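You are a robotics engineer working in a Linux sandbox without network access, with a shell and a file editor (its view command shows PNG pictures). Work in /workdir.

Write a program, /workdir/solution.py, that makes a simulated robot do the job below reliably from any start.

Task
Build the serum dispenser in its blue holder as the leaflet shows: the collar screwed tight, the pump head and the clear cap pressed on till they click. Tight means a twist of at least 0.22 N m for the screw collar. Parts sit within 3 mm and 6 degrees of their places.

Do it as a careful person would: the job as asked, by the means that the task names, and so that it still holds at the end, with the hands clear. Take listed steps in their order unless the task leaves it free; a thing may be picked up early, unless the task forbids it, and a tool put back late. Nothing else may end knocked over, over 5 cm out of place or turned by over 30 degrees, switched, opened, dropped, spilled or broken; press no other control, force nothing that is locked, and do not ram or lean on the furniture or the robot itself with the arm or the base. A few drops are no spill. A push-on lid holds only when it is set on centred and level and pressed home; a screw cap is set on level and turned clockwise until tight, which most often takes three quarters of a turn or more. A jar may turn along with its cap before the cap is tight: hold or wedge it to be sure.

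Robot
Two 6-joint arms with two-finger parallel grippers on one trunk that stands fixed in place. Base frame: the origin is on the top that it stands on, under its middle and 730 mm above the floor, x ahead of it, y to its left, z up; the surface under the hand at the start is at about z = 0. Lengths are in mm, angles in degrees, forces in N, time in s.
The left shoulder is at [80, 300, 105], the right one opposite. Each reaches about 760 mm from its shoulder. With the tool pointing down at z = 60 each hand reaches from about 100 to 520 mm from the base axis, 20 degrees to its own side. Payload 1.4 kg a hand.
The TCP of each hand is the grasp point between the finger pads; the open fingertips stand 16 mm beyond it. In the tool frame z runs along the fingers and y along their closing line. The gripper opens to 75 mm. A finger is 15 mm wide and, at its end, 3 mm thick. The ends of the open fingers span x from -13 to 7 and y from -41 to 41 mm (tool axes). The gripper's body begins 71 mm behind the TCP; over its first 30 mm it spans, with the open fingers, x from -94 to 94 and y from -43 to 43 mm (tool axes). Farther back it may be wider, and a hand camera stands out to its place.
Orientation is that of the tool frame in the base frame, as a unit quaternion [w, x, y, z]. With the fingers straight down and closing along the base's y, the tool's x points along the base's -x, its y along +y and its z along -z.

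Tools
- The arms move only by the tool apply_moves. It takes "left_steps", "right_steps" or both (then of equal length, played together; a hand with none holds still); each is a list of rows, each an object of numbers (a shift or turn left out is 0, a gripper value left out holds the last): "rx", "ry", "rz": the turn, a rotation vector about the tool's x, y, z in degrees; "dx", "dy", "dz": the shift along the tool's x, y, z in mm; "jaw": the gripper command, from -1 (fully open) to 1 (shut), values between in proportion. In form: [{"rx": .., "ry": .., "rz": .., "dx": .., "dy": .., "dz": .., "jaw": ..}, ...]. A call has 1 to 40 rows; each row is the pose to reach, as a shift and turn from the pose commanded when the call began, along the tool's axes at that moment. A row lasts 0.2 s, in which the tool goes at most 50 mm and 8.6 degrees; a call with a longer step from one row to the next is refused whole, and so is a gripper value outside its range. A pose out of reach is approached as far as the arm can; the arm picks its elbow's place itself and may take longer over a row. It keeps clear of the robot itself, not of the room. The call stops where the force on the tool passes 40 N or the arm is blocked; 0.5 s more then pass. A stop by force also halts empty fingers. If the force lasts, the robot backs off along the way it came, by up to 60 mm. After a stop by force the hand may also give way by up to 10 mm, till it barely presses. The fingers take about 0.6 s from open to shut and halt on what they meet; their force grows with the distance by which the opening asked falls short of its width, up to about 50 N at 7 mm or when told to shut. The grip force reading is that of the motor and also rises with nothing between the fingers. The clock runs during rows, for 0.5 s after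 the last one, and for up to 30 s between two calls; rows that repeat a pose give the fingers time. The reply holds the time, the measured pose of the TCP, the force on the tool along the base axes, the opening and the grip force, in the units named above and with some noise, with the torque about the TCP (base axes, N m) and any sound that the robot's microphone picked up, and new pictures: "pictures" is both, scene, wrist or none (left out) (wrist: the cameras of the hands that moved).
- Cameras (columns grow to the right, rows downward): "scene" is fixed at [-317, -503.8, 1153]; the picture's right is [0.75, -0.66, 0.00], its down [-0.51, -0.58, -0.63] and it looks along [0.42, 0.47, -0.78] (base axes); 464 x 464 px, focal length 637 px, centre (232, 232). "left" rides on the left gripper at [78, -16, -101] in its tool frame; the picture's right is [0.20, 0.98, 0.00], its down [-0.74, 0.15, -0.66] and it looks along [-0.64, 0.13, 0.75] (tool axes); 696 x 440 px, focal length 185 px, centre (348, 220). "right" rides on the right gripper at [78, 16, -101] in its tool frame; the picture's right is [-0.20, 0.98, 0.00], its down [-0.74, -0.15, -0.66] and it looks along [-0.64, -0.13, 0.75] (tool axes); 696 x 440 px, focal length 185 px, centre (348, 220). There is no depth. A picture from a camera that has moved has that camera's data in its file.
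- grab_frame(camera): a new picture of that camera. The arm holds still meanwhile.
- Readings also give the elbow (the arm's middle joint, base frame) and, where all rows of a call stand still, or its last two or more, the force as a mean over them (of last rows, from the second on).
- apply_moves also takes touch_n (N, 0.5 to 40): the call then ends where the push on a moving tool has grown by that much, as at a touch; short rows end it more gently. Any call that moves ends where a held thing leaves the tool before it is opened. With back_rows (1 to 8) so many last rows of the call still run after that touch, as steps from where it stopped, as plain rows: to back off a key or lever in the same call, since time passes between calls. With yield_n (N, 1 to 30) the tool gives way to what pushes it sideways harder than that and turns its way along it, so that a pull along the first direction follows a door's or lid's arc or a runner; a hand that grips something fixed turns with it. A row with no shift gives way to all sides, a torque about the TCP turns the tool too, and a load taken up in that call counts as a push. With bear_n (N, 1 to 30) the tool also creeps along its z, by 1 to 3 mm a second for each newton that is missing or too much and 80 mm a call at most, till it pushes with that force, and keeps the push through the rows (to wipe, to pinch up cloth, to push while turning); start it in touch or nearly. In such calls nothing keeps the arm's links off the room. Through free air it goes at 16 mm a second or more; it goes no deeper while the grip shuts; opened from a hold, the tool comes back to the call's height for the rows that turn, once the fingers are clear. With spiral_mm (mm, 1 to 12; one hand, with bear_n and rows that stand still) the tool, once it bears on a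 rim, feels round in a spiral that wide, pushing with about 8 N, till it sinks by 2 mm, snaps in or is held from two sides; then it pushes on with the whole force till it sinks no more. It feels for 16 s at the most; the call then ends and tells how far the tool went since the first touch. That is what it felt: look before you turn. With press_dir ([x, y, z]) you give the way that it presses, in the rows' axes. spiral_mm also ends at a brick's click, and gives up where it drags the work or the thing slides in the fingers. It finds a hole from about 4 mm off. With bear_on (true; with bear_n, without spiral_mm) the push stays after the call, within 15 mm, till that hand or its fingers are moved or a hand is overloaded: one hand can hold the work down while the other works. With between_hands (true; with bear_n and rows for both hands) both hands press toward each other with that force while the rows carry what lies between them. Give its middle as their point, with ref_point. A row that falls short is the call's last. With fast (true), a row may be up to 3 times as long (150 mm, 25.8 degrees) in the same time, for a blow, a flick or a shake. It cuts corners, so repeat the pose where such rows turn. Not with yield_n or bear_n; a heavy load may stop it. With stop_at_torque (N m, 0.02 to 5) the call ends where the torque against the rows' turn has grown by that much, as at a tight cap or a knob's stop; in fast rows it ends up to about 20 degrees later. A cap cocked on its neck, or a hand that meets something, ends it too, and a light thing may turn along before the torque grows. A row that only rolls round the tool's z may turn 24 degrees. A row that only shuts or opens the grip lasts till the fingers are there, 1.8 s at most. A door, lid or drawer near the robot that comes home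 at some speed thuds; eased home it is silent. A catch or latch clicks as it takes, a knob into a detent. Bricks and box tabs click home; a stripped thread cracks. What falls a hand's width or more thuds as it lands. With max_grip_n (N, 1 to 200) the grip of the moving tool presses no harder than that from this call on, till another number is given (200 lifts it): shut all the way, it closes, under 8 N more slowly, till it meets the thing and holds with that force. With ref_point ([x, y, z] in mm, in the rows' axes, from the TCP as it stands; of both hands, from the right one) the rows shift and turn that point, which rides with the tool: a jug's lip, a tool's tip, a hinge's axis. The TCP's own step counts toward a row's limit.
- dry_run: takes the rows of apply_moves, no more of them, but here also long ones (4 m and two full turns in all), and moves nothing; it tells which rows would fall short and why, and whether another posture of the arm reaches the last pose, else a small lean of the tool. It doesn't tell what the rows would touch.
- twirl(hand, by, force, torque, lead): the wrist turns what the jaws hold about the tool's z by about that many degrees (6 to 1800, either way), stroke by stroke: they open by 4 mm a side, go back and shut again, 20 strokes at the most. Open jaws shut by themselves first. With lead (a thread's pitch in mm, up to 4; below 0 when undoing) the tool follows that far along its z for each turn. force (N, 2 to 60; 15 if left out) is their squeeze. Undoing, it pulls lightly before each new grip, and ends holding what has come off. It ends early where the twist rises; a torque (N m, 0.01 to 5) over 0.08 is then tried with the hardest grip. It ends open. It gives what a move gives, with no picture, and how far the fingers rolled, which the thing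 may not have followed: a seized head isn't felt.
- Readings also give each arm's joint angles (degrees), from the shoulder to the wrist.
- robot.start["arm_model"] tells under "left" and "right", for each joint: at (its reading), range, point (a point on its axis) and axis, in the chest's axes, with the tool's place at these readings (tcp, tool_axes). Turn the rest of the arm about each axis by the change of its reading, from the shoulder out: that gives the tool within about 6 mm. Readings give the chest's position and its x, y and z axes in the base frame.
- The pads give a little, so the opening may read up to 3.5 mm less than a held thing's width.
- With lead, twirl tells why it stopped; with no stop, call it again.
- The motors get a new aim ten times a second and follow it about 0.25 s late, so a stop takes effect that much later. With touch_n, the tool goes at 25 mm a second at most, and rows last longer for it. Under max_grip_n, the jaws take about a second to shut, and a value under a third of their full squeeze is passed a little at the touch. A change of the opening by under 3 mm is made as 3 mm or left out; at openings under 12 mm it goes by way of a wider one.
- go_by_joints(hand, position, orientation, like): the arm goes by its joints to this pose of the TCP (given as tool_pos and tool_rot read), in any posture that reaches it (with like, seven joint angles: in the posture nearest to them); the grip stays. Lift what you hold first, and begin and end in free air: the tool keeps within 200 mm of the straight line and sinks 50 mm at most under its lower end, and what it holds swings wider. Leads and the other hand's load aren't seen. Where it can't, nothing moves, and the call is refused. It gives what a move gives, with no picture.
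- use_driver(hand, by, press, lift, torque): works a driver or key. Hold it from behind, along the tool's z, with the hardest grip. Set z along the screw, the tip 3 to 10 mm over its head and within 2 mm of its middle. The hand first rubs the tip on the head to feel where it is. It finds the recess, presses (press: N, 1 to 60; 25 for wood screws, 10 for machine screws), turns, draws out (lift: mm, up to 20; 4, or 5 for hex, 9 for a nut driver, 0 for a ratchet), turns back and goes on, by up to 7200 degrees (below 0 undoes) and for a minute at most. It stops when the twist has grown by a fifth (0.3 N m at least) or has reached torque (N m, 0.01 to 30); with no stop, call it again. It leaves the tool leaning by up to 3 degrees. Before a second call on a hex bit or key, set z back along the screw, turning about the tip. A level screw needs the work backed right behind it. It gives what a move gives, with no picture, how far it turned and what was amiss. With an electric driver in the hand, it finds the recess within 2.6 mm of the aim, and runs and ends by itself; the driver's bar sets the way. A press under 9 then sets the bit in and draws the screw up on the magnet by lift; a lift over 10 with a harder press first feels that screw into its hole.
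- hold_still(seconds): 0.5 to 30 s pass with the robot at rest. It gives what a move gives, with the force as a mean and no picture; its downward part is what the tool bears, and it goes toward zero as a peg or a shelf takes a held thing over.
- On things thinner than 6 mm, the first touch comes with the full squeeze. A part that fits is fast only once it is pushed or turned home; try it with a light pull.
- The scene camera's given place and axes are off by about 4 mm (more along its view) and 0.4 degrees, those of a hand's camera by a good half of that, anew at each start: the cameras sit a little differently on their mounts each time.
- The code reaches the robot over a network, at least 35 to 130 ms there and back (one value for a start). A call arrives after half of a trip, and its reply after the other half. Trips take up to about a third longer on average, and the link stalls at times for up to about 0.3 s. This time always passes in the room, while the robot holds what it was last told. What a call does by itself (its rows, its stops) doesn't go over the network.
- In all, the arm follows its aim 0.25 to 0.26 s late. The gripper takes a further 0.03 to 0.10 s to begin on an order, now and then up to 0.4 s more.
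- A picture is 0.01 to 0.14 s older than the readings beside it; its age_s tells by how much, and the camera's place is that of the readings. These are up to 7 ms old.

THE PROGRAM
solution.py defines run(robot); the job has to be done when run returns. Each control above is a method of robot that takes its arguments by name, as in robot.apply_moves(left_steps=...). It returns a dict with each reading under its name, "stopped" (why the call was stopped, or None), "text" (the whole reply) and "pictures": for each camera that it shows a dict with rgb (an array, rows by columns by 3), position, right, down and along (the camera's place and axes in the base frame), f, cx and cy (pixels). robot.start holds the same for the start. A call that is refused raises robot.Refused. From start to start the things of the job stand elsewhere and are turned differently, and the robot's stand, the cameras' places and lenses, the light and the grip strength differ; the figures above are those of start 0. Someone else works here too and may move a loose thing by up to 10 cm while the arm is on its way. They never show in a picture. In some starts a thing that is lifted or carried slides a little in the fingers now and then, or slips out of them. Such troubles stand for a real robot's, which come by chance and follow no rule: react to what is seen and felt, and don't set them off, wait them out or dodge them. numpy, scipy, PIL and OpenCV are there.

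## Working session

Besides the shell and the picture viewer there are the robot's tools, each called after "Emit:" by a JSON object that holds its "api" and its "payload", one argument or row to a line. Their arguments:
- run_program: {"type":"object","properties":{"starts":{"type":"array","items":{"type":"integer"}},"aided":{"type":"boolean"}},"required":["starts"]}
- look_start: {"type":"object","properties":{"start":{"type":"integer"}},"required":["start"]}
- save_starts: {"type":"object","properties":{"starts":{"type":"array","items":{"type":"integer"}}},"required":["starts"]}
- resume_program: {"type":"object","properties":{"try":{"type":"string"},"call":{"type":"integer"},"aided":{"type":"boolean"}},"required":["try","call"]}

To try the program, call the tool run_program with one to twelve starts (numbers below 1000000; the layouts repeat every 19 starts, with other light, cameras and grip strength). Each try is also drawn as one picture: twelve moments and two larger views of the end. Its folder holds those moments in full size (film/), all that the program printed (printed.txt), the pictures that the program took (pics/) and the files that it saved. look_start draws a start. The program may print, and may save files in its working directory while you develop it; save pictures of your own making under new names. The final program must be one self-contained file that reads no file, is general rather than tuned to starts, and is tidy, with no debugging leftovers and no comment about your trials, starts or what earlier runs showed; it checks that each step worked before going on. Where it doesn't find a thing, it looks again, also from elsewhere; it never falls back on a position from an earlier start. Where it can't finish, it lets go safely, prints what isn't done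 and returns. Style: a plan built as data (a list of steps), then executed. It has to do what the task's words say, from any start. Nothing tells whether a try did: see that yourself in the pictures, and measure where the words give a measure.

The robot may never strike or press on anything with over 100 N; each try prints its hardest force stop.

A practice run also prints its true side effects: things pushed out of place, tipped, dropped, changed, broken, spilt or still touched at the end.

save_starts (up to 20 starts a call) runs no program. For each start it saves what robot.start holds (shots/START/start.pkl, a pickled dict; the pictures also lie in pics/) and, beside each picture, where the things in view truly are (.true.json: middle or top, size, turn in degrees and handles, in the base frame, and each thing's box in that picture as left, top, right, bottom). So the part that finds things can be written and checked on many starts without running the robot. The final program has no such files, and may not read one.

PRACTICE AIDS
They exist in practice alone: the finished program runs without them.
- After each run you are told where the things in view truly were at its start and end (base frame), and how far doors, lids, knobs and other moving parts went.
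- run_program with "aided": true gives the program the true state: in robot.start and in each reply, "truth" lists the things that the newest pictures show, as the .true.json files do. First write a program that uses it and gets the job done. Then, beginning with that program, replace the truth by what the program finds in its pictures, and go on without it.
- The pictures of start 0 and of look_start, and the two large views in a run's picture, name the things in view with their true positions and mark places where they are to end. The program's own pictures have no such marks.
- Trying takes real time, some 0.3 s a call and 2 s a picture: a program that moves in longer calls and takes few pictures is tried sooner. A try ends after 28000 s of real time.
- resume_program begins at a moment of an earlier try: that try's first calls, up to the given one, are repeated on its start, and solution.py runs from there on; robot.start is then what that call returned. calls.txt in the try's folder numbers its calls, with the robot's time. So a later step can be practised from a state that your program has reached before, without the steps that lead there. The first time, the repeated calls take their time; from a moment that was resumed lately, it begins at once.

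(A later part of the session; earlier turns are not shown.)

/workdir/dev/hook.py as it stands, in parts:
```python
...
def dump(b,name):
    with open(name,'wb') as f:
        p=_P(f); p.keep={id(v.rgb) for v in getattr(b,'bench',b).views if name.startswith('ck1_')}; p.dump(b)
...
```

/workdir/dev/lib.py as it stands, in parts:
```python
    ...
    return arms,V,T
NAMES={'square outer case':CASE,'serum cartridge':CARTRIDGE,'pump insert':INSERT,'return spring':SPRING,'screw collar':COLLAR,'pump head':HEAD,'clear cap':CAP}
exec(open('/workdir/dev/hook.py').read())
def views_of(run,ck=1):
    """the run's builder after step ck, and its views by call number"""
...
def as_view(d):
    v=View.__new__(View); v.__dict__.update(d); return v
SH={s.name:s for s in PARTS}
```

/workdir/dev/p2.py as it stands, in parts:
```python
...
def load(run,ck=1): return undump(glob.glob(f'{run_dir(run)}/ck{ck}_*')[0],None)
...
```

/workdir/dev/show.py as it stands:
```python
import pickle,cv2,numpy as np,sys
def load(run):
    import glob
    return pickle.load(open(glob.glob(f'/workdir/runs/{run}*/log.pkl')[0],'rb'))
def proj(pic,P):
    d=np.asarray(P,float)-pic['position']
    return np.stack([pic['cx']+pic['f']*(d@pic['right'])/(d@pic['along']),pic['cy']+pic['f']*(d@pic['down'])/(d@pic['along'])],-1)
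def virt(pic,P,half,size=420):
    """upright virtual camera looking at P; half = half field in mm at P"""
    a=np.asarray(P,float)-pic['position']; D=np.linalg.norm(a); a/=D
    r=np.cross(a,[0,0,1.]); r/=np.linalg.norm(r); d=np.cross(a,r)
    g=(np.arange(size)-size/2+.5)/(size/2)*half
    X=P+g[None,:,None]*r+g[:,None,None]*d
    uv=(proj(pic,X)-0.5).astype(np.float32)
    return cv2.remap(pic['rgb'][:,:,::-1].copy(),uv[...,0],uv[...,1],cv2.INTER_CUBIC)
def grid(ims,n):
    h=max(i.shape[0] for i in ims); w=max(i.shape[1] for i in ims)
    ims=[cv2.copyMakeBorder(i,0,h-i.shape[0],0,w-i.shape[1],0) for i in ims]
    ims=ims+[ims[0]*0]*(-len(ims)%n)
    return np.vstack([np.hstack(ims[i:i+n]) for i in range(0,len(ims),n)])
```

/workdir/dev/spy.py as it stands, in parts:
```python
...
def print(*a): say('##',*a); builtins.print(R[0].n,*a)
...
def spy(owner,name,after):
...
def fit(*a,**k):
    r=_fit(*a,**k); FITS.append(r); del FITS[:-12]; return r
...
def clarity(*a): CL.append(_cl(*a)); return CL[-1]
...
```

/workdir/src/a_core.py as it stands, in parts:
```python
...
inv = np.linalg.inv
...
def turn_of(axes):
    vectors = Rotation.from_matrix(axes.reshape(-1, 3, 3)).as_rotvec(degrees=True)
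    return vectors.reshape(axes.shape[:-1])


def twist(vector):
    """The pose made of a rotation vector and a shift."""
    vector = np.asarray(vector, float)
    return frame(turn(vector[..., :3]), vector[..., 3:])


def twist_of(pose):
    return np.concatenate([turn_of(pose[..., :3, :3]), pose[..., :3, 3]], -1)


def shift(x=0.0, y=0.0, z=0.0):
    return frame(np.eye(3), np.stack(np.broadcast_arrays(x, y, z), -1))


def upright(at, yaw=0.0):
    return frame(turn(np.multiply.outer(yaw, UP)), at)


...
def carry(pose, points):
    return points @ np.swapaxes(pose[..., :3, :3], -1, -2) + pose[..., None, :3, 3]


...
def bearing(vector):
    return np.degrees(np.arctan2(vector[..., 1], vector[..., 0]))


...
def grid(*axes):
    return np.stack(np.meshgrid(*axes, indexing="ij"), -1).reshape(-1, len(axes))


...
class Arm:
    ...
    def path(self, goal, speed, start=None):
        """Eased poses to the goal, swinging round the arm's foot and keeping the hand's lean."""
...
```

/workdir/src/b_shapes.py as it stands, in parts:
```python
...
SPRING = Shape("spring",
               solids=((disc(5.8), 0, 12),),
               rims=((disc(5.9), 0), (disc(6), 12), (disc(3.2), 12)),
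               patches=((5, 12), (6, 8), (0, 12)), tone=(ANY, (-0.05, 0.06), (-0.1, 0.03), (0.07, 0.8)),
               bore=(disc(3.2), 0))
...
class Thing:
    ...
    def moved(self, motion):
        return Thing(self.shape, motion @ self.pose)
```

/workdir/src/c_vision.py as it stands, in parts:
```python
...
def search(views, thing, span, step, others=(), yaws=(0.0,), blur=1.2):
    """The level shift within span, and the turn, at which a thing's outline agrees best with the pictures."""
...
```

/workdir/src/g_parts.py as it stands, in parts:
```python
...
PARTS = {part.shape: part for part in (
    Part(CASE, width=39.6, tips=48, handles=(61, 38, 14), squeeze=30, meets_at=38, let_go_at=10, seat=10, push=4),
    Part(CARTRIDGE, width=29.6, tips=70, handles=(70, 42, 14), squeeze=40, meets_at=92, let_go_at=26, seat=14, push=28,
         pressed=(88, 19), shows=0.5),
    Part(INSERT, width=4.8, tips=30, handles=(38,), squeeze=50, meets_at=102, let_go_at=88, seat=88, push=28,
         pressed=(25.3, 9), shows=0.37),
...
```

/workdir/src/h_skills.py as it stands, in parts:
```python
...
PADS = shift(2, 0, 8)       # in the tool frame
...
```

View /workdir/dev/v.png

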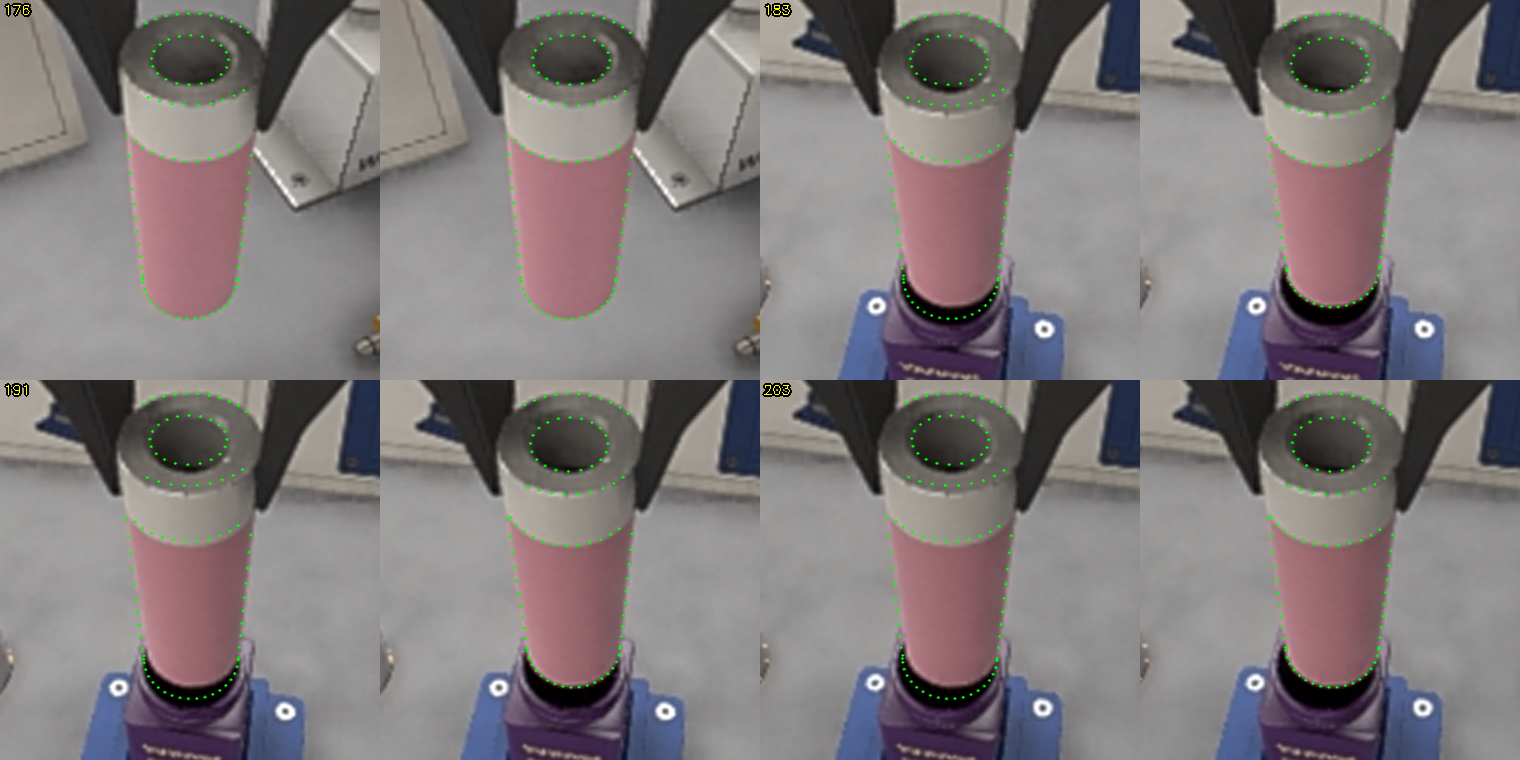

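```bash
cd /workdir; cat > dev/hm2.py <<'E'
import glob,re,numpy as np
for f in sorted(glob.glob('/workdir/runs/0[23]*/spy.txt')):
    shape=None; done=False
    for l in open(f):
        if 'gripped' in l and 'not' not in l: done=False
        if 'feed' in l or 'plan set' in l: done=True
        if 'plan set' in l: skip=True
        m=re.search(r'(\d+) +TRUE (.*?) \[(.*?)\] \(was \[(.*?)\] \) est \[(.*?)\]',l)
        if m and not done:
            now,was,est=(np.array(m[i].split(),float) for i in (3,4,5))
            if np.linalg.norm(now[:2]-est[:2])<35 and now[3]<30 and (now[3]>=3 or abs(now[2]-est[2])>2.5): print(f.split('/')[3],m[1],m[2],now,est); done=True
E
python3 dev/hm2.py; grep -l SLID runs/*/spy.txt; grep -h "slipped\|slid to" runs/0[23]*/spy.txt | grep "##" | sed 's/^ *[0-9]* //' | sort | uniq -c
```

```text
029_start7 415 pump head [297. 102. 154.   0.] [311.1  94.7 151.3]
029_start7 492 clear cap [301. 100. 143.   3.] [313.   94.9 142.2]
030_start10 277 screw collar [300. 100. 154.   1.] [314.3 100.9 151.4]
030_start12 428 pump head [300.   0. 153.   4.] [289.3  -3.  153.3]
030_start12 506 pump head [297.  -2. 136.  28.] [288.4  -1.7 142.1]
030_start16 68 square outer case [300. 100.  78.   2.] [292.6 105.   82.6]
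030_start18 51 square outer case [300. 299.  79.   2.] [292.5 299.7  83.4]
030_start3 70 square outer case [300.  -1.  80.   1.] [291.7  -2.7  83. ]
030_start9 371 return spring [250.  49. 148.   0.] [258.3  50.4 145.3]
038_start18 183 serum cartridge [301. 299. 141.   4.] [292.4 300.5 140.5]
runs/036_start14/spy.txt
      1 ## Trying again: the cartridge has slipped out of the fingers.
      3 ## Trying again: the case has slipped out of the fingers.
```

```bash
cd /workdir; awk '$1>=396 && $1<=530' runs/030_start12/spy.txt | grep -v "settle\|stack drift" | cut -c1-300 | head -48; cat dev/sl.py | head -30
```

```text
 398       TRUE return spring [300.   1. 120.   0.] (was [300.   0. 147.   0.] )
 398 measure spring 114.2 m0.80/36
 398 time 1028 robot 733.6
 398 ===== 7 press the pump head on till it clicks
 398 plan right [22.5 23.1 52.4]
 403 glance pump head [ 1.2 -0.4] m0.91/68 tone 0.57 tip z 66.8 w 38.7
 405 glance pump head [ 0.2 -0.3] m0.92/64 tone 0.62 tip z 40.0 w 38.7
 407 glance pump head [0.5 0.1] m0.82/61 tone 0.45 tip z 19.8 w 38.7
 414 gripped [-0.4  0.6] m0.79/36 in tool [ 3.   0.9 19.7] w 20.5 50.1
 420       TRUE pump head [299.   0. 154.   0.] (was [ 469. -203.   13.    0.] ) est [288.6  -3.  153.3]
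 420   held [-0.   1.2  0.1  0.2  0.1 -1.2] m0.87/35 w 20.5
 422   held [-0.   0.7  0.2 -0.   0.  -0. ] m0.79/35 w 20.5
 425   held [-0.   1.7  0.1 -0.3 -0.   0.2] m0.78/36 w 20.5
 428       TRUE pump head [300.   0. 153.   4.] (was [300.   0. 153.   2.] ) est [289.3  -3.  153.3]
 428   held [-0.   3.3  0.2 -0.6 -0.   0.4] m0.82/35 w 20.5
 431       TRUE pump head [299.  -1. 153.   7.] (was [300.   0. 153.   4.] ) est [288.5  -4.  152.6]
 431   held [-0.   1.3  0.2 -0.4  0.   0.5] m0.86/35 w 20.5
 433       TRUE pump head [301.   1. 155.   8.] (was [299.  -1. 153.   7.] ) est [290.2  -1.8 154.2]
 433   held [-0.   0.5  0.3 -0.1 -0.1  0.2] m0.90/35 w 20.5
 436       TRUE pump head [300.  -1. 154.   9.] (was [301.   1. 155.   8.] ) est [290.3  -3.5 153.7]
 436   held [ 0.   0.1 -0.2  0.1 -0.1 -0.2] m0.87/35 w 20.5
 438       TRUE pump head [299.  -1. 152.   9.] (was [300.  -1. 154.   9.] ) est [289.2  -3.  151.9]
 438   held [-0.  -0.1  0.  -0.   0.   0. ] m0.84/35 w 20.5
 440       TRUE pump head [300.   1. 152.   9.] (was [299.  -1. 152.   9.] ) est [289.4  -1.6 151.7]
 440   held [ 0.   0.  -0.2  0.  -0.  -0.1] m0.83/35 w 20.5
 442   held [-0.   0.   0.1 -0.1  0.   0.2] m0.81/35 w 20.5
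 444   held [ 0.   0.1 -0.2  0.2 -0.  -0.2] m0.85/35 w 20.5
 446   held [ 0.  -0.1 -0.1 -0.   0.   0. ] m0.83/35 w 20.5
 464 feed [22.8 28. ] 136.0@0/1 130.7@1/0 128.6@0/1 124.5@1/2 124.2@1/5 124.2@4/8 124.1@6/9 124.2@9/11 123.8@11/12 123.6@14/15 123.2@16/16 121.1@18/18 117.8@20/20 117.8@20/21 117.8@22/21 117.8@23/23 117.5@24/24 113.8@25/24 | side [-4.9 -3.2] w 20.5
 468       TRUE pump head [296.  -4. 135.  40.] (was [299.   0. 152.   9.] )
 468 measure pump head 125.9 m0.51/60 m0.44/60 m0.53/60
 468 plan right [15.  52.4]
 476 feed [15.4 30. ] 154.3@0/1 148.5@0/2 146.1@0/1 142.0@1/2 | side [1.6 1.3] w 9.3
 480       TRUE pump head [295.  -5. 135.  43.] (was [296.  -4. 135.  40.] )
 480 measure pump head 118.0 m0.47/67 m0.31/67 m0.29/67
 480 time 1227 robot 853.3
 480 ===== 8 press the cap on till it clicks
 480 plan left [ 15.  -33.1 -52.9]
 487 glance cap [0.6 0.7] m0.67/126 tone 0.31 tip z 78.7 w 58.9
 489 glance cap [0.1 0.9] m0.61/126 tone 0.38 tip z 56.2 w 58.9
 491 glance cap [-0.3 -1.4] m0.70/126 tone 0.32 tip z 26.0 w 58.9
 496 gripped [0.6 0.7] m0.72/87 in tool [ 1.   1.1 18.7] w 39.4 32.7
 503       TRUE clear cap [300.   2. 169.   0.] (was [356. 117.  21.   0.] ) est [289.2  -1.4 168.1]
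 503   held [ 0.2  0.1 -0.2 -0.4 -0.4 -0. ] m0.65/88 w 39.4
 506       TRUE pump head [297.  -2. 136.  28.] (was [295.  -5. 135.  43.] ) est [288.4  -1.7 142.1]
 506       TRUE clear cap [298.   1. 143.   0.] (was [300.   2. 169.   0.] ) est [288.4  -1.7 142.1]
 506   held [-0.  -0.3  0.1 -0.3 -0.1  0.3] m0.68/88 w 39.4
 508       TRUE square outer case [299.   0.  51.   0.] (was [301.   0.  51.   0.] ) est [289.3  -1.3 142.7]
from lib import *
import re,os
for d in sorted(sum((glob.glob(f'/workdir/runs/{r}_*') for r in sys.argv[1:]),[])):
    L=pickle.load(open(d+'/log.pkl','rb')); S=open(d+'/spy.txt').read().split('\n'); out=[]; side=None; name=None
    for i,l in enumerate(S):
        w=l.split()
        if len(w)>2 and w[1]=='plan': side=w[2]
        if len(w)>2 and w[1]=='glance': name=next(n for n,s in NAMES.items() if l.split('glance ')[1].startswith(s.name+' '))
        if len(w)>2 and w[1]=='gripped':
            k0=int(w[0]); end=next((int(x.split()[0]) for x in S[i:] if re.match(r'\s*\d+ (feed|spiral|##)',x)),len(L)); prev=None
            for k in range(k0-1,end):
                r=L[k][2]
                if side+'_tool_pos' not in r: continue
                t=[t for t in r.get('truth') or [] if t['name']==name]
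                if not t: continue
                q=r[side+'_tool_rot']; Rm=Rotation.from_quat(q[1:]+q[:1]).as_matrix(); p=(np.array(t[0]['centre'])-r[side+'_tool_pos'])@Rm
                now=np.r_[p,t[0]['tilt']]
                if prev is not None and (np.linalg.norm(now[:3]-prev[:3])>2.6 or abs(now[3]-prev[3])>2.5) and r[side+'_contact_force'][2]<4: out.append(f"{NAMES[name].name}@{k-k0}:{(now-prev).round(0)}")
                prev=now
    print(os.path.basename(d),' '.join(out)[:330])
```

```bash
cd /workdir; cat dev/mkheld.py; cat dev/hs.py | head -40; ls -la dev/held.pkl; ls runs | awk -F_ '{print $1}' | uniq -c | tail -14
```

```text
from lib import *
import re,os
out=[]
for d in sorted(sum((glob.glob(f'/workdir/runs/{r}_*') for r in sys.argv[1:]),[])):
    run=os.path.basename(d); S=open(d+'/spy.txt').read().split('\n')
    b,V=views_of(run); cur=None
    for i,l in enumerate(S):
        w=l.split()
        if len(w)>2 and w[1]=='glance': sh=next(s for s in PARTS if l.split('glance ')[1].startswith(s.name+' '))
        if len(w)>2 and w[1]=='gripped':
            v=V[int(w[0])]; p=np.array([float(x) for x in re.findall(r'\[(.*?)\]',l)[1].split()])
            at=carry(v.tool,p[None])[0]*[1,1,0]; t=Thing(sh,upright(at,bearing(v.tool[:3,1])))
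            f=fit([v],[t],t.pose,[0,0,4 if sh.symmetry else 0,2,2,0])
            if f.count>=30: t=t.moved(f.motion)
            cur=dict(run=run,shape=sh.name,grip=inv(v.tool)@t.pose,views=[v]); out.append(cur)
        if len(w)>2 and w[1]=='held' and cur: cur['views'].append(V[int(w[0])])
    for v in V.values(): v.truth=None
for c in out: c['views']=[c['views'][i] for i in sorted({0,min(1,len(c['views'])-1),len(c['views'])-1})]
for c in out:
    for v in c['views']: v.arm=None
pickle.dump([dict(c,views=[v.__dict__ for v in c['views']]) for c in out],open('held.pkl','wb')); print(len(out))
from show import *
from base import quat
ims=[]
for s,side in [(7,'left'),(15,'left'),(13,'left'),(4,'left'),(11,'left'),(8,'left'),(14,'right'),(9,'right')]:
    d=pickle.load(open(f'../shots/{s}/start.pkl','rb')); p=np.array(d[side+'_tool_pos']); R=quat(d[side+'_tool_rot']); pic=d['pictures']['scene']
    C=p-80*R[:,2]; im=virt(pic,C,130,400)
    a=C-pic['position']; D=np.linalg.norm(a); a/=D; r=np.cross(a,[0,0,1.]); r/=np.linalg.norm(r); dd=np.cross(a,r)
    def pr(X):
        Q=p+R@np.array(X,float)-pic['position']; return tuple(int(v) for v in np.array([Q@r,Q@dd])/(Q@a)*D/130*200+200)
    c=[(94,43,-71),(-94,43,-71),(-94,-43,-71),(94,-43,-71)]
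    for i in range(4): cv2.line(im,pr(c[i]),pr(c[i-1]),(0,255,0),1)
    cv2.circle(im,pr((78,-16 if side=='left' else 16,-101)),3,(0,0,255),-1); cv2.circle(im,pr((0,0,0)),3,(255,0,255),-1)
    ims.append(im)
cv2.imwrite('v.png',grid(ims,4))
-rw-r--r-- 1 agent agent 321448529 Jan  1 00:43 dev/held.pkl
      1 025
      1 026
      1 027
      1 028
      6 029
     12 030
     12 031
      1 032
      1 033
      1 034
      1 035
     12 036
      1 037
     12 038
```

```bash
cd /workdir; cat > dev/mkheld2.py <<'E'
from lib import *
import re,os
out=[]
for d in sorted(sum((glob.glob(f'/workdir/runs/{r}_*') for r in sys.argv[1:]),[])):
    run=os.path.basename(d); S=open(d+'/spy.txt').read().split('\n')
    b,V=views_of(run); cur=None; lying=False
    for i,l in enumerate(S):
        w=l.split()
        if len(w)>2 and w[1]=='plan': lying=w[2]=='set'
        if len(w)>2 and w[1]=='glance': sh=next(s for s in PARTS if l.split('glance ')[1].startswith(s.name+' '))
        if len(w)>2 and w[1]=='gripped':
            cur=None
            if lying: continue
            v=V[int(w[0])]; p=np.array([float(x) for x in re.findall(r'\[(.*?)\]',l)[1].split()])
            at=carry(v.tool,p[None])[0]*[1,1,0]; t=Thing(sh,upright(at,bearing(v.tool[:3,1])))
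            f=fit([v],[t],t.pose,[0,0,4 if sh.symmetry else 0,2,2,0])
            if f.count>=30: t=t.moved(f.motion)
            cur=dict(run=run,shape=sh.name,grip=inv(v.tool)@t.pose,m0=f.match,views=[]); out.append(cur)
        if len(w)>2 and w[1]=='feed': cur=None
        if len(w)>2 and w[1]=='held' and cur: cur['views'].append(V[int(w[0])])
    for v in V.values(): v.truth=None
    out=[c for c in out if c['views']]
    for c in out:
        if c['run']!=run: continue
        c['views']=[c['views'][i] for i in sorted({min(1,len(c['views'])-1),len(c['views'])-1})]
        for v in c['views']:
            v.arm=None; v.rgb=np.array(v.rgb); v.__dict__.pop('hidden',None)
    del V,b
pickle.dump([dict(c,views=[v.__dict__ for v in c['views']]) for c in out],open('held.pkl','wb')); print(len(out))
E
cat > dev/sl3.py <<'E'
from lib import *
import collections
H=pickle.load(open('held.pkl','rb')); part_no=int(sys.argv[1]); rng=np.random.default_rng(part_no)
def slide_of(pads,drop,swing,dx=0): return shift(z=-drop)@pads@twist([0,swing,0,dx,0,0])@inv(pads)
def tries(v,sh,G):
    thing,pads=Thing(sh,v.tool@G),v.tool@PADS
    seen=fit([v],[thing],pads,[0.3,0.7,1,0.7,0.3,1.5]); t=thing.moved(seen.motion)
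    R=[(0,0,seen.match,clarity([v],t,[]),seen.count,t.pose)]
    for drop,swing in grid(np.arange(0,min(sh.height-PARTS[sh].tips,10),3),[-8,-4,0,4,8]):
        m=slide_of(pads,drop,swing); s=fit([v],[thing.moved(m)],m@pads,[0.3,1.5,1,1,0.3,1.5]); t=thing.moved(s.motion@m)
        R.append((drop,swing,s.match,clarity([v],t,[]),s.count,t.pose))
    return R
out=[]
for c in H[part_no::2]:
    sh=SH[c['shape']]
    if sh is SPRING: continue
    for k,d in enumerate(c['views']):
        v=as_view(d); R0=tries(v,sh,c['grip'])
        if R0[0][4]<30: continue
        e=dict(run=c['run'],shape=sh.name,k=v.k,m0=c['m0'],R0=R0,tool=v.tool,G=c['grip'])
        if k==0:
            s=(rng.uniform(0,5),rng.uniform(-6,6),rng.uniform(-1,1)); e['s']=s
            e['R1']=tries(v,sh,inv(v.tool)@inv(slide_of(v.tool@PADS,*s))@v.tool@c['grip'])
        out.append(e)
pickle.dump(out,open(f'sl3_{part_no}.pkl','wb'))
E
cd dev; export OMP_NUM_THREADS=1 OPENBLAS_NUM_THREADS=1; time python3 mkheld2.py 030 031 038; time (python3 sl3.py 0 & python3 sl3.py 1; wait)
```

```text
219
real	0m17.366s
user	0m13.793s
sys	0m2.890s

real	5m23.757s
user	8m47.675s
sys	1m36.989s
```

```bash
cd /workdir/dev; cat > sl4.py <<'E'
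from lib import *
E=pickle.load(open('sl3_0.pkl','rb'))+pickle.load(open('sl3_1.pkl','rb'))
def change(e,P): return twist_of(inv(e['tool']@PADS)@P@inv(e['G'])@PADS)
def choose(R,need,wc,pen):
    sc=[r[2]+wc*r[3]-(need+pen*(r[0]/3+abs(r[1])/4) if i else 0) for i,r in enumerate(R)]; return int(np.argmax(sc))
KNOWN={('030_start16','case'),('030_start18','case'),('030_start3','case'),('038_start18','cartridge')}
if len(sys.argv)<2:
  for name in ('case','cartridge','pump insert','collar','pump head','cap'):
    X=[e for e in E if e['shape']==name]
    G=sorted([(max(r[2]+r[3] for r in e['R0'][1:])-e['R0'][0][2]-e['R0'][0][3],i) for i,e in enumerate(X)],reverse=True)
    print(name,len(X))
    for g,i in G[:8]:
        e=X[i]; r=max(e['R0'][1:],key=lambda r:r[2]+r[3]); r0=e['R0'][0]
        print('    %s %d gain %.2f (m %.2f->%.2f c %.2f->%.2f m0 %.2f)'%(e['run'],e['k'],g,r0[2],r[2],r0[3],r[3],e['m0']),change(e,r[5]).round(1),'KNOWN' if (e['run'],name) in KNOWN else '')
for need,wc,pen in ((9,0,0),(.15,0,0),(.08,0,0.01),(.15,1,.02),(.1,1,.02),(.05,1,.02),(0,1,.03)):
    row=[]
    for name in ('case','cartridge','pump insert','collar','pump head','cap'):
        X=[e for e in E if e['shape']==name and (e['run'],name) not in KNOWN]
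        def err(P,Q): return np.linalg.norm((P-Q)[:2,3]),np.linalg.norm(turn_of(P[:3,:3]@Q[:3,:3].T)[:2])
        fa=np.array([err(e['R0'][choose(e['R0'],need,wc,pen)][5],e['R0'][0][5]) for e in X])
        rec=np.array([err(e['R1'][choose(e['R1'],need,wc,pen)][5],e['R0'][0][5]) for e in X if 'R1' in e])
        row.append('fa %d/%d rec %.1f/%.1f t%.1f'%((fa[:,0]>.8).sum(),len(X),np.median(rec[:,0]),np.percentile(rec[:,0],90),np.percentile(rec[:,1],90)))
    print((need,wc,pen),' | '.join(row))
E
python3 sl4.py
```

```text
case 74
    030_start16 78 gain 0.68 (m 0.50->0.83 c 0.36->0.71 m0 0.80) [-0.1 -1.4 -0.1  1.3 -0.1  4.6] KNOWN
    030_start18 53 gain 0.58 (m 0.48->0.82 c 0.44->0.68 m0 0.85) [ 0.2 -1.6 -0.2  0.9 -0.1  3.8] KNOWN
    030_start16 70 gain 0.56 (m 0.54->0.80 c 0.39->0.69 m0 0.80) [-0.1 -1.4  0.1  1.3 -0.1  4.7] KNOWN
    030_start18 61 gain 0.56 (m 0.51->0.83 c 0.47->0.71 m0 0.85) [ 0.2 -1.6 -0.1  0.9 -0.1  3.9] KNOWN
    030_start3 72 gain 0.21 (m 0.66->0.82 c 0.64->0.69 m0 0.72) [ 0.1 -1.7 -0.8  1.4 -0.4  1.7] KNOWN
    030_start14 115 gain 0.04 (m 0.52->0.50 c 0.61->0.66 m0 0.55) [-0.2  4.   1.   0.9  0.3 -1. ] 
    030_start14 106 gain 0.02 (m 0.50->0.52 c 0.59->0.59 m0 0.55) [-0.3  0.6  0.7  0.6  0.1 -0.6] 
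    038_start11 47 gain 0.01 (m 0.88->0.89 c 0.71->0.71 m0 0.82) [-0.1  0.   0.2  0.5 -0.2 -0.8] 
cartridge 73
    038_start18 203 gain 0.33 (m 0.67->0.91 c 0.60->0.69 m0 0.80) [-0.2 -3.9  0.5  1.  -0.4 -0.1] KNOWN
    038_start18 183 gain 0.30 (m 0.67->0.91 c 0.65->0.71 m0 0.80) [-0.1 -3.9  0.5  1.1 -0.3 -0.2] KNOWN
    030_start14 149 gain 0.02 (m 0.66->0.69 c 0.65->0.65 m0 0.58) [-0.1 -1.1  0.3  1.1 -0.  -0.5] 
    031_start23 104 gain 0.02 (m 0.87->0.89 c 0.70->0.69 m0 0.83) [ 0.1  0.  -0.4  0.4  0.  -0.3] 
    038_start13 124 gain 0.01 (m 0.88->0.89 c 0.70->0.70 m0 0.87) [-0.   0.1 -0.  -0.4  0.1  0.5] 
    030_start17 115 gain 0.01 (m 0.83->0.84 c 0.68->0.68 m0 0.88) [ 0.   0.5 -0.1 -0.1  0.1  0.1] 
    038_start3 208 gain 0.01 (m 0.83->0.84 c 0.71->0.71 m0 0.65) [ 0.2  0.9 -0.9  0.1  0.4 -0.4] 
    031_start19 109 gain 0.01 (m 0.89->0.90 c 0.67->0.67 m0 0.75) [ 0.5  0.1 -1.   0.5  0.1 -0.6] 
pump insert 61
    031_start24 186 gain 0.09 (m 0.76->0.83 c 0.50->0.51 m0 0.63) [ 0.1 -8.3  0.1  1.4 -0.3  0.8] 
    038_start14 453 gain 0.05 (m 0.73->0.76 c 0.48->0.50 m0 0.78) [-0.1 -3.4  0.2  0.3  0.2  0.5] 
    031_start5 187 gain 0.05 (m 0.83->0.90 c 0.55->0.52 m0 0.82) [ 0.2 -5.  -0.1  0.5 -0.4  1.2] 
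    038_start7 287 gain 0.05 (m 0.56->0.58 c 0.36->0.39 m0 0.75) [ 0.   0.5 -0.   0.2 -0.1 -1.3] 
    031_start4 191 gain 0.04 (m 0.58->0.57 c 0.40->0.45 m0 0.64) [-0.  -1.5  0.   0.8 -0.1 -0.6] 
    031_start11 179 gain 0.04 (m 0.73->0.76 c 0.50->0.51 m0 0.85) [ 0.1 -0.4 -0.1 -0.6 -0.   1.8] 
    030_start3 196 gain 0.04 (m 0.75->0.76 c 0.46->0.49 m0 0.78) [ 0.  -0.8  0.   0.7 -0.1 -1. ] 
    038_start14 457 gain 0.04 (m 0.73->0.75 c 0.48->0.49 m0 0.78) [-0.  -1.2  0.1  0.8 -0.1 -0.6] 
collar 44
    031_start19 247 gain 0.14 (m 0.71->0.73 c 0.45->0.57 m0 0.86) [ 0.   2.8 -0.  -0.4  0.  -0. ] 
    031_start23 224 gain 0.11 (m 0.72->0.74 c 0.45->0.54 m0 0.83) [ 0.   2.9  0.  -0.4 -0.1  0.3] 
    031_start4 244 gain 0.11 (m 0.69->0.70 c 0.46->0.56 m0 0.74) [ 0.   3.5 -0.  -1.   0.1  0.8] 
    031_start23 232 gain 0.10 (m 0.72->0.72 c 0.47->0.56 m0 0.83) [ 0.   2.8 -0.  -0.5 -0.1  0.3] 
    030_start3 247 gain 0.09 (m 0.77->0.80 c 0.52->0.58 m0 0.89) [-0.   2.5  0.1 -0.1 -0.  -0.1] 
    030_start8 254 gain 0.09 (m 0.79->0.89 c 0.60->0.59 m0 0.93) [-0.  -1.1  0.   0.7 -0.1 -1.1] 
    031_start19 251 gain 0.09 (m 0.74->0.73 c 0.47->0.56 m0 0.86) [-0.   2.7  0.  -0.5  0.   0. ] 
    031_start22 239 gain 0.09 (m 0.78->0.74 c 0.50->0.63 m0 0.80) [-0.   3.6  0.1 -0.3  0.   0. ] 
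pump head 39
    030_start12 446 gain 0.06 (m 0.82->0.83 c 0.42->0.47 m0 0.81) [ 0.   8.3 -0.1 -1.   0.  -0.5] 
    031_start15 397 gain 0.04 (m 0.91->0.91 c 0.57->0.61 m0 0.96) [ 0.  -1.3 -0.   0.4 -0.  -0.5] 
    031_start15 388 gain 0.03 (m 0.88->0.88 c 0.56->0.60 m0 0.96) [ 0.  -1.3 -0.   0.3 -0.  -0.4] 
    030_start17 410 gain 0.03 (m 0.86->0.85 c 0.55->0.59 m0 0.80) [-0.1  7.9  0.3 -2.  -0.2  1.9] 
    030_start16 430 gain 0.02 (m 0.91->0.92 c 0.54->0.55 m0 0.97) [ 0.1  0.4 -0.1 -0.  -0.   0.1] 
    030_start13 412 gain 0.02 (m 0.90->0.90 c 0.58->0.59 m0 0.98) [ 0.1 -1.3 -0.1  0.5 -0.1 -0.7] 
    031_start19 411 gain 0.02 (m 0.89->0.90 c 0.51->0.52 m0 0.87) [ 0.1 -0.4 -0.2  0.  -0.   0. ] 
    031_start4 404 gain 0.02 (m 0.85->0.87 c 0.53->0.53 m0 0.73) [ 0.  -0.8 -0.   0.  -0.  -0.1] 
cap 43
    031_start4 453 gain 0.26 (m 0.51->0.71 c 0.48->0.54 m0 0.56) [ 0.2 -4.  -0.2 -0.1 -0.5  0. ] 
    030_start9 468 gain 0.21 (m 0.64->0.79 c 0.41->0.47 m0 0.81) [-0.2 -7.2  0.4 -0.   0.1  1. ] 
    031_start19 458 gain 0.18 (m 0.53->0.70 c 0.34->0.35 m0 0.79) [ 0.2  2.3 -0.4  1.1 -0.3 -1.8] 
    030_start13 450 gain 0.13 (m 0.64->0.74 c 0.43->0.45 m0 0.66) [ 0.2 -5.1 -0.3  0.  -0.2  0.5] 
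    031_start15 442 gain 0.12 (m 0.52->0.61 c 0.30->0.32 m0 0.78) [ 0.1  2.4 -0.1  0.9 -0.3 -1.7] 
    030_start10 499 gain 0.11 (m 0.64->0.71 c 0.42->0.47 m0 0.60) [ 0.2 -2.6 -0.2 -0.5 -0.3  0.4] 
    031_start15 436 gain 0.09 (m 0.50->0.61 c 0.35->0.34 m0 0.78) [ 0.1  2.3 -0.   0.7 -0.2 -1.6] 
    031_start12 496 gain 0.08 (m 0.60->0.72 c 0.44->0.40 m0 0.80) [-0.1 -5.   0.3 -0.6 -0.1  1.1] 
(9, 0, 0) fa 0/69 rec 1.2/3.4 t4.1 | fa 0/70 rec 2.0/4.9 t3.2 | fa 0/61 rec 1.3/2.8 t4.5 | fa 0/44 rec 0.5/1.0 t5.5 | fa 0/39 rec 0.4/1.6 t4.8 | fa 0/43 rec 1.3/2.6 t4.5
(0.15, 0, 0) fa 0/69 rec 0.2/1.4 t2.0 | fa 0/70 rec 0.1/0.2 t0.2 | fa 0/61 rec 1.0/2.3 t4.5 | fa 0/44 rec 0.2/0.5 t3.2 | fa 0/39 rec 0.1/0.5 t2.7 | fa 3/43 rec 1.6/2.9 t5.2
(0.08, 0, 0.01) fa 0/69 rec 0.1/0.5 t0.5 | fa 0/70 rec 0.1/0.2 t0.2 | fa 0/61 rec 0.7/2.1 t3.6 | fa 0/44 rec 0.1/0.5 t3.2 | fa 0/39 rec 0.2/0.3 t2.0 | fa 8/43 rec 1.2/2.7 t3.4
(0.15, 1, 0.02) fa 0/69 rec 0.1/0.6 t1.1 | fa 0/70 rec 0.1/0.2 t0.2 | fa 0/61 rec 0.9/2.3 t4.5 | fa 0/44 rec 0.3/0.7 t3.3 | fa 0/39 rec 0.2/0.3 t1.8 | fa 3/43 rec 1.1/2.7 t3.2
(0.1, 1, 0.02) fa 0/69 rec 0.1/0.5 t1.0 | fa 0/70 rec 0.1/0.2 t0.2 | fa 0/61 rec 0.7/2.2 t3.9 | fa 0/44 rec 0.3/0.7 t3.3 | fa 0/39 rec 0.2/0.3 t1.0 | fa 4/43 rec 1.0/2.7 t3.4
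(0.05, 1, 0.02) fa 0/69 rec 0.1/0.4 t0.5 | fa 0/70 rec 0.1/0.2 t0.2 | fa 0/61 rec 0.5/1.9 t3.6 | fa 1/44 rec 0.2/0.7 t3.3 | fa 0/39 rec 0.2/0.3 t1.0 | fa 7/43 rec 0.9/2.8 t3.4
(0, 1, 0.03) fa 0/69 rec 0.1/0.4 t0.5 | fa 0/70 rec 0.1/0.1 t0.2 | fa 3/61 rec 0.4/1.9 t3.6 | fa 1/44 rec 0.3/0.5 t3.2 | fa 0/39 rec 0.2/0.3 t0.8 | fa 16/43 rec 1.0/2.9 t4.0
```

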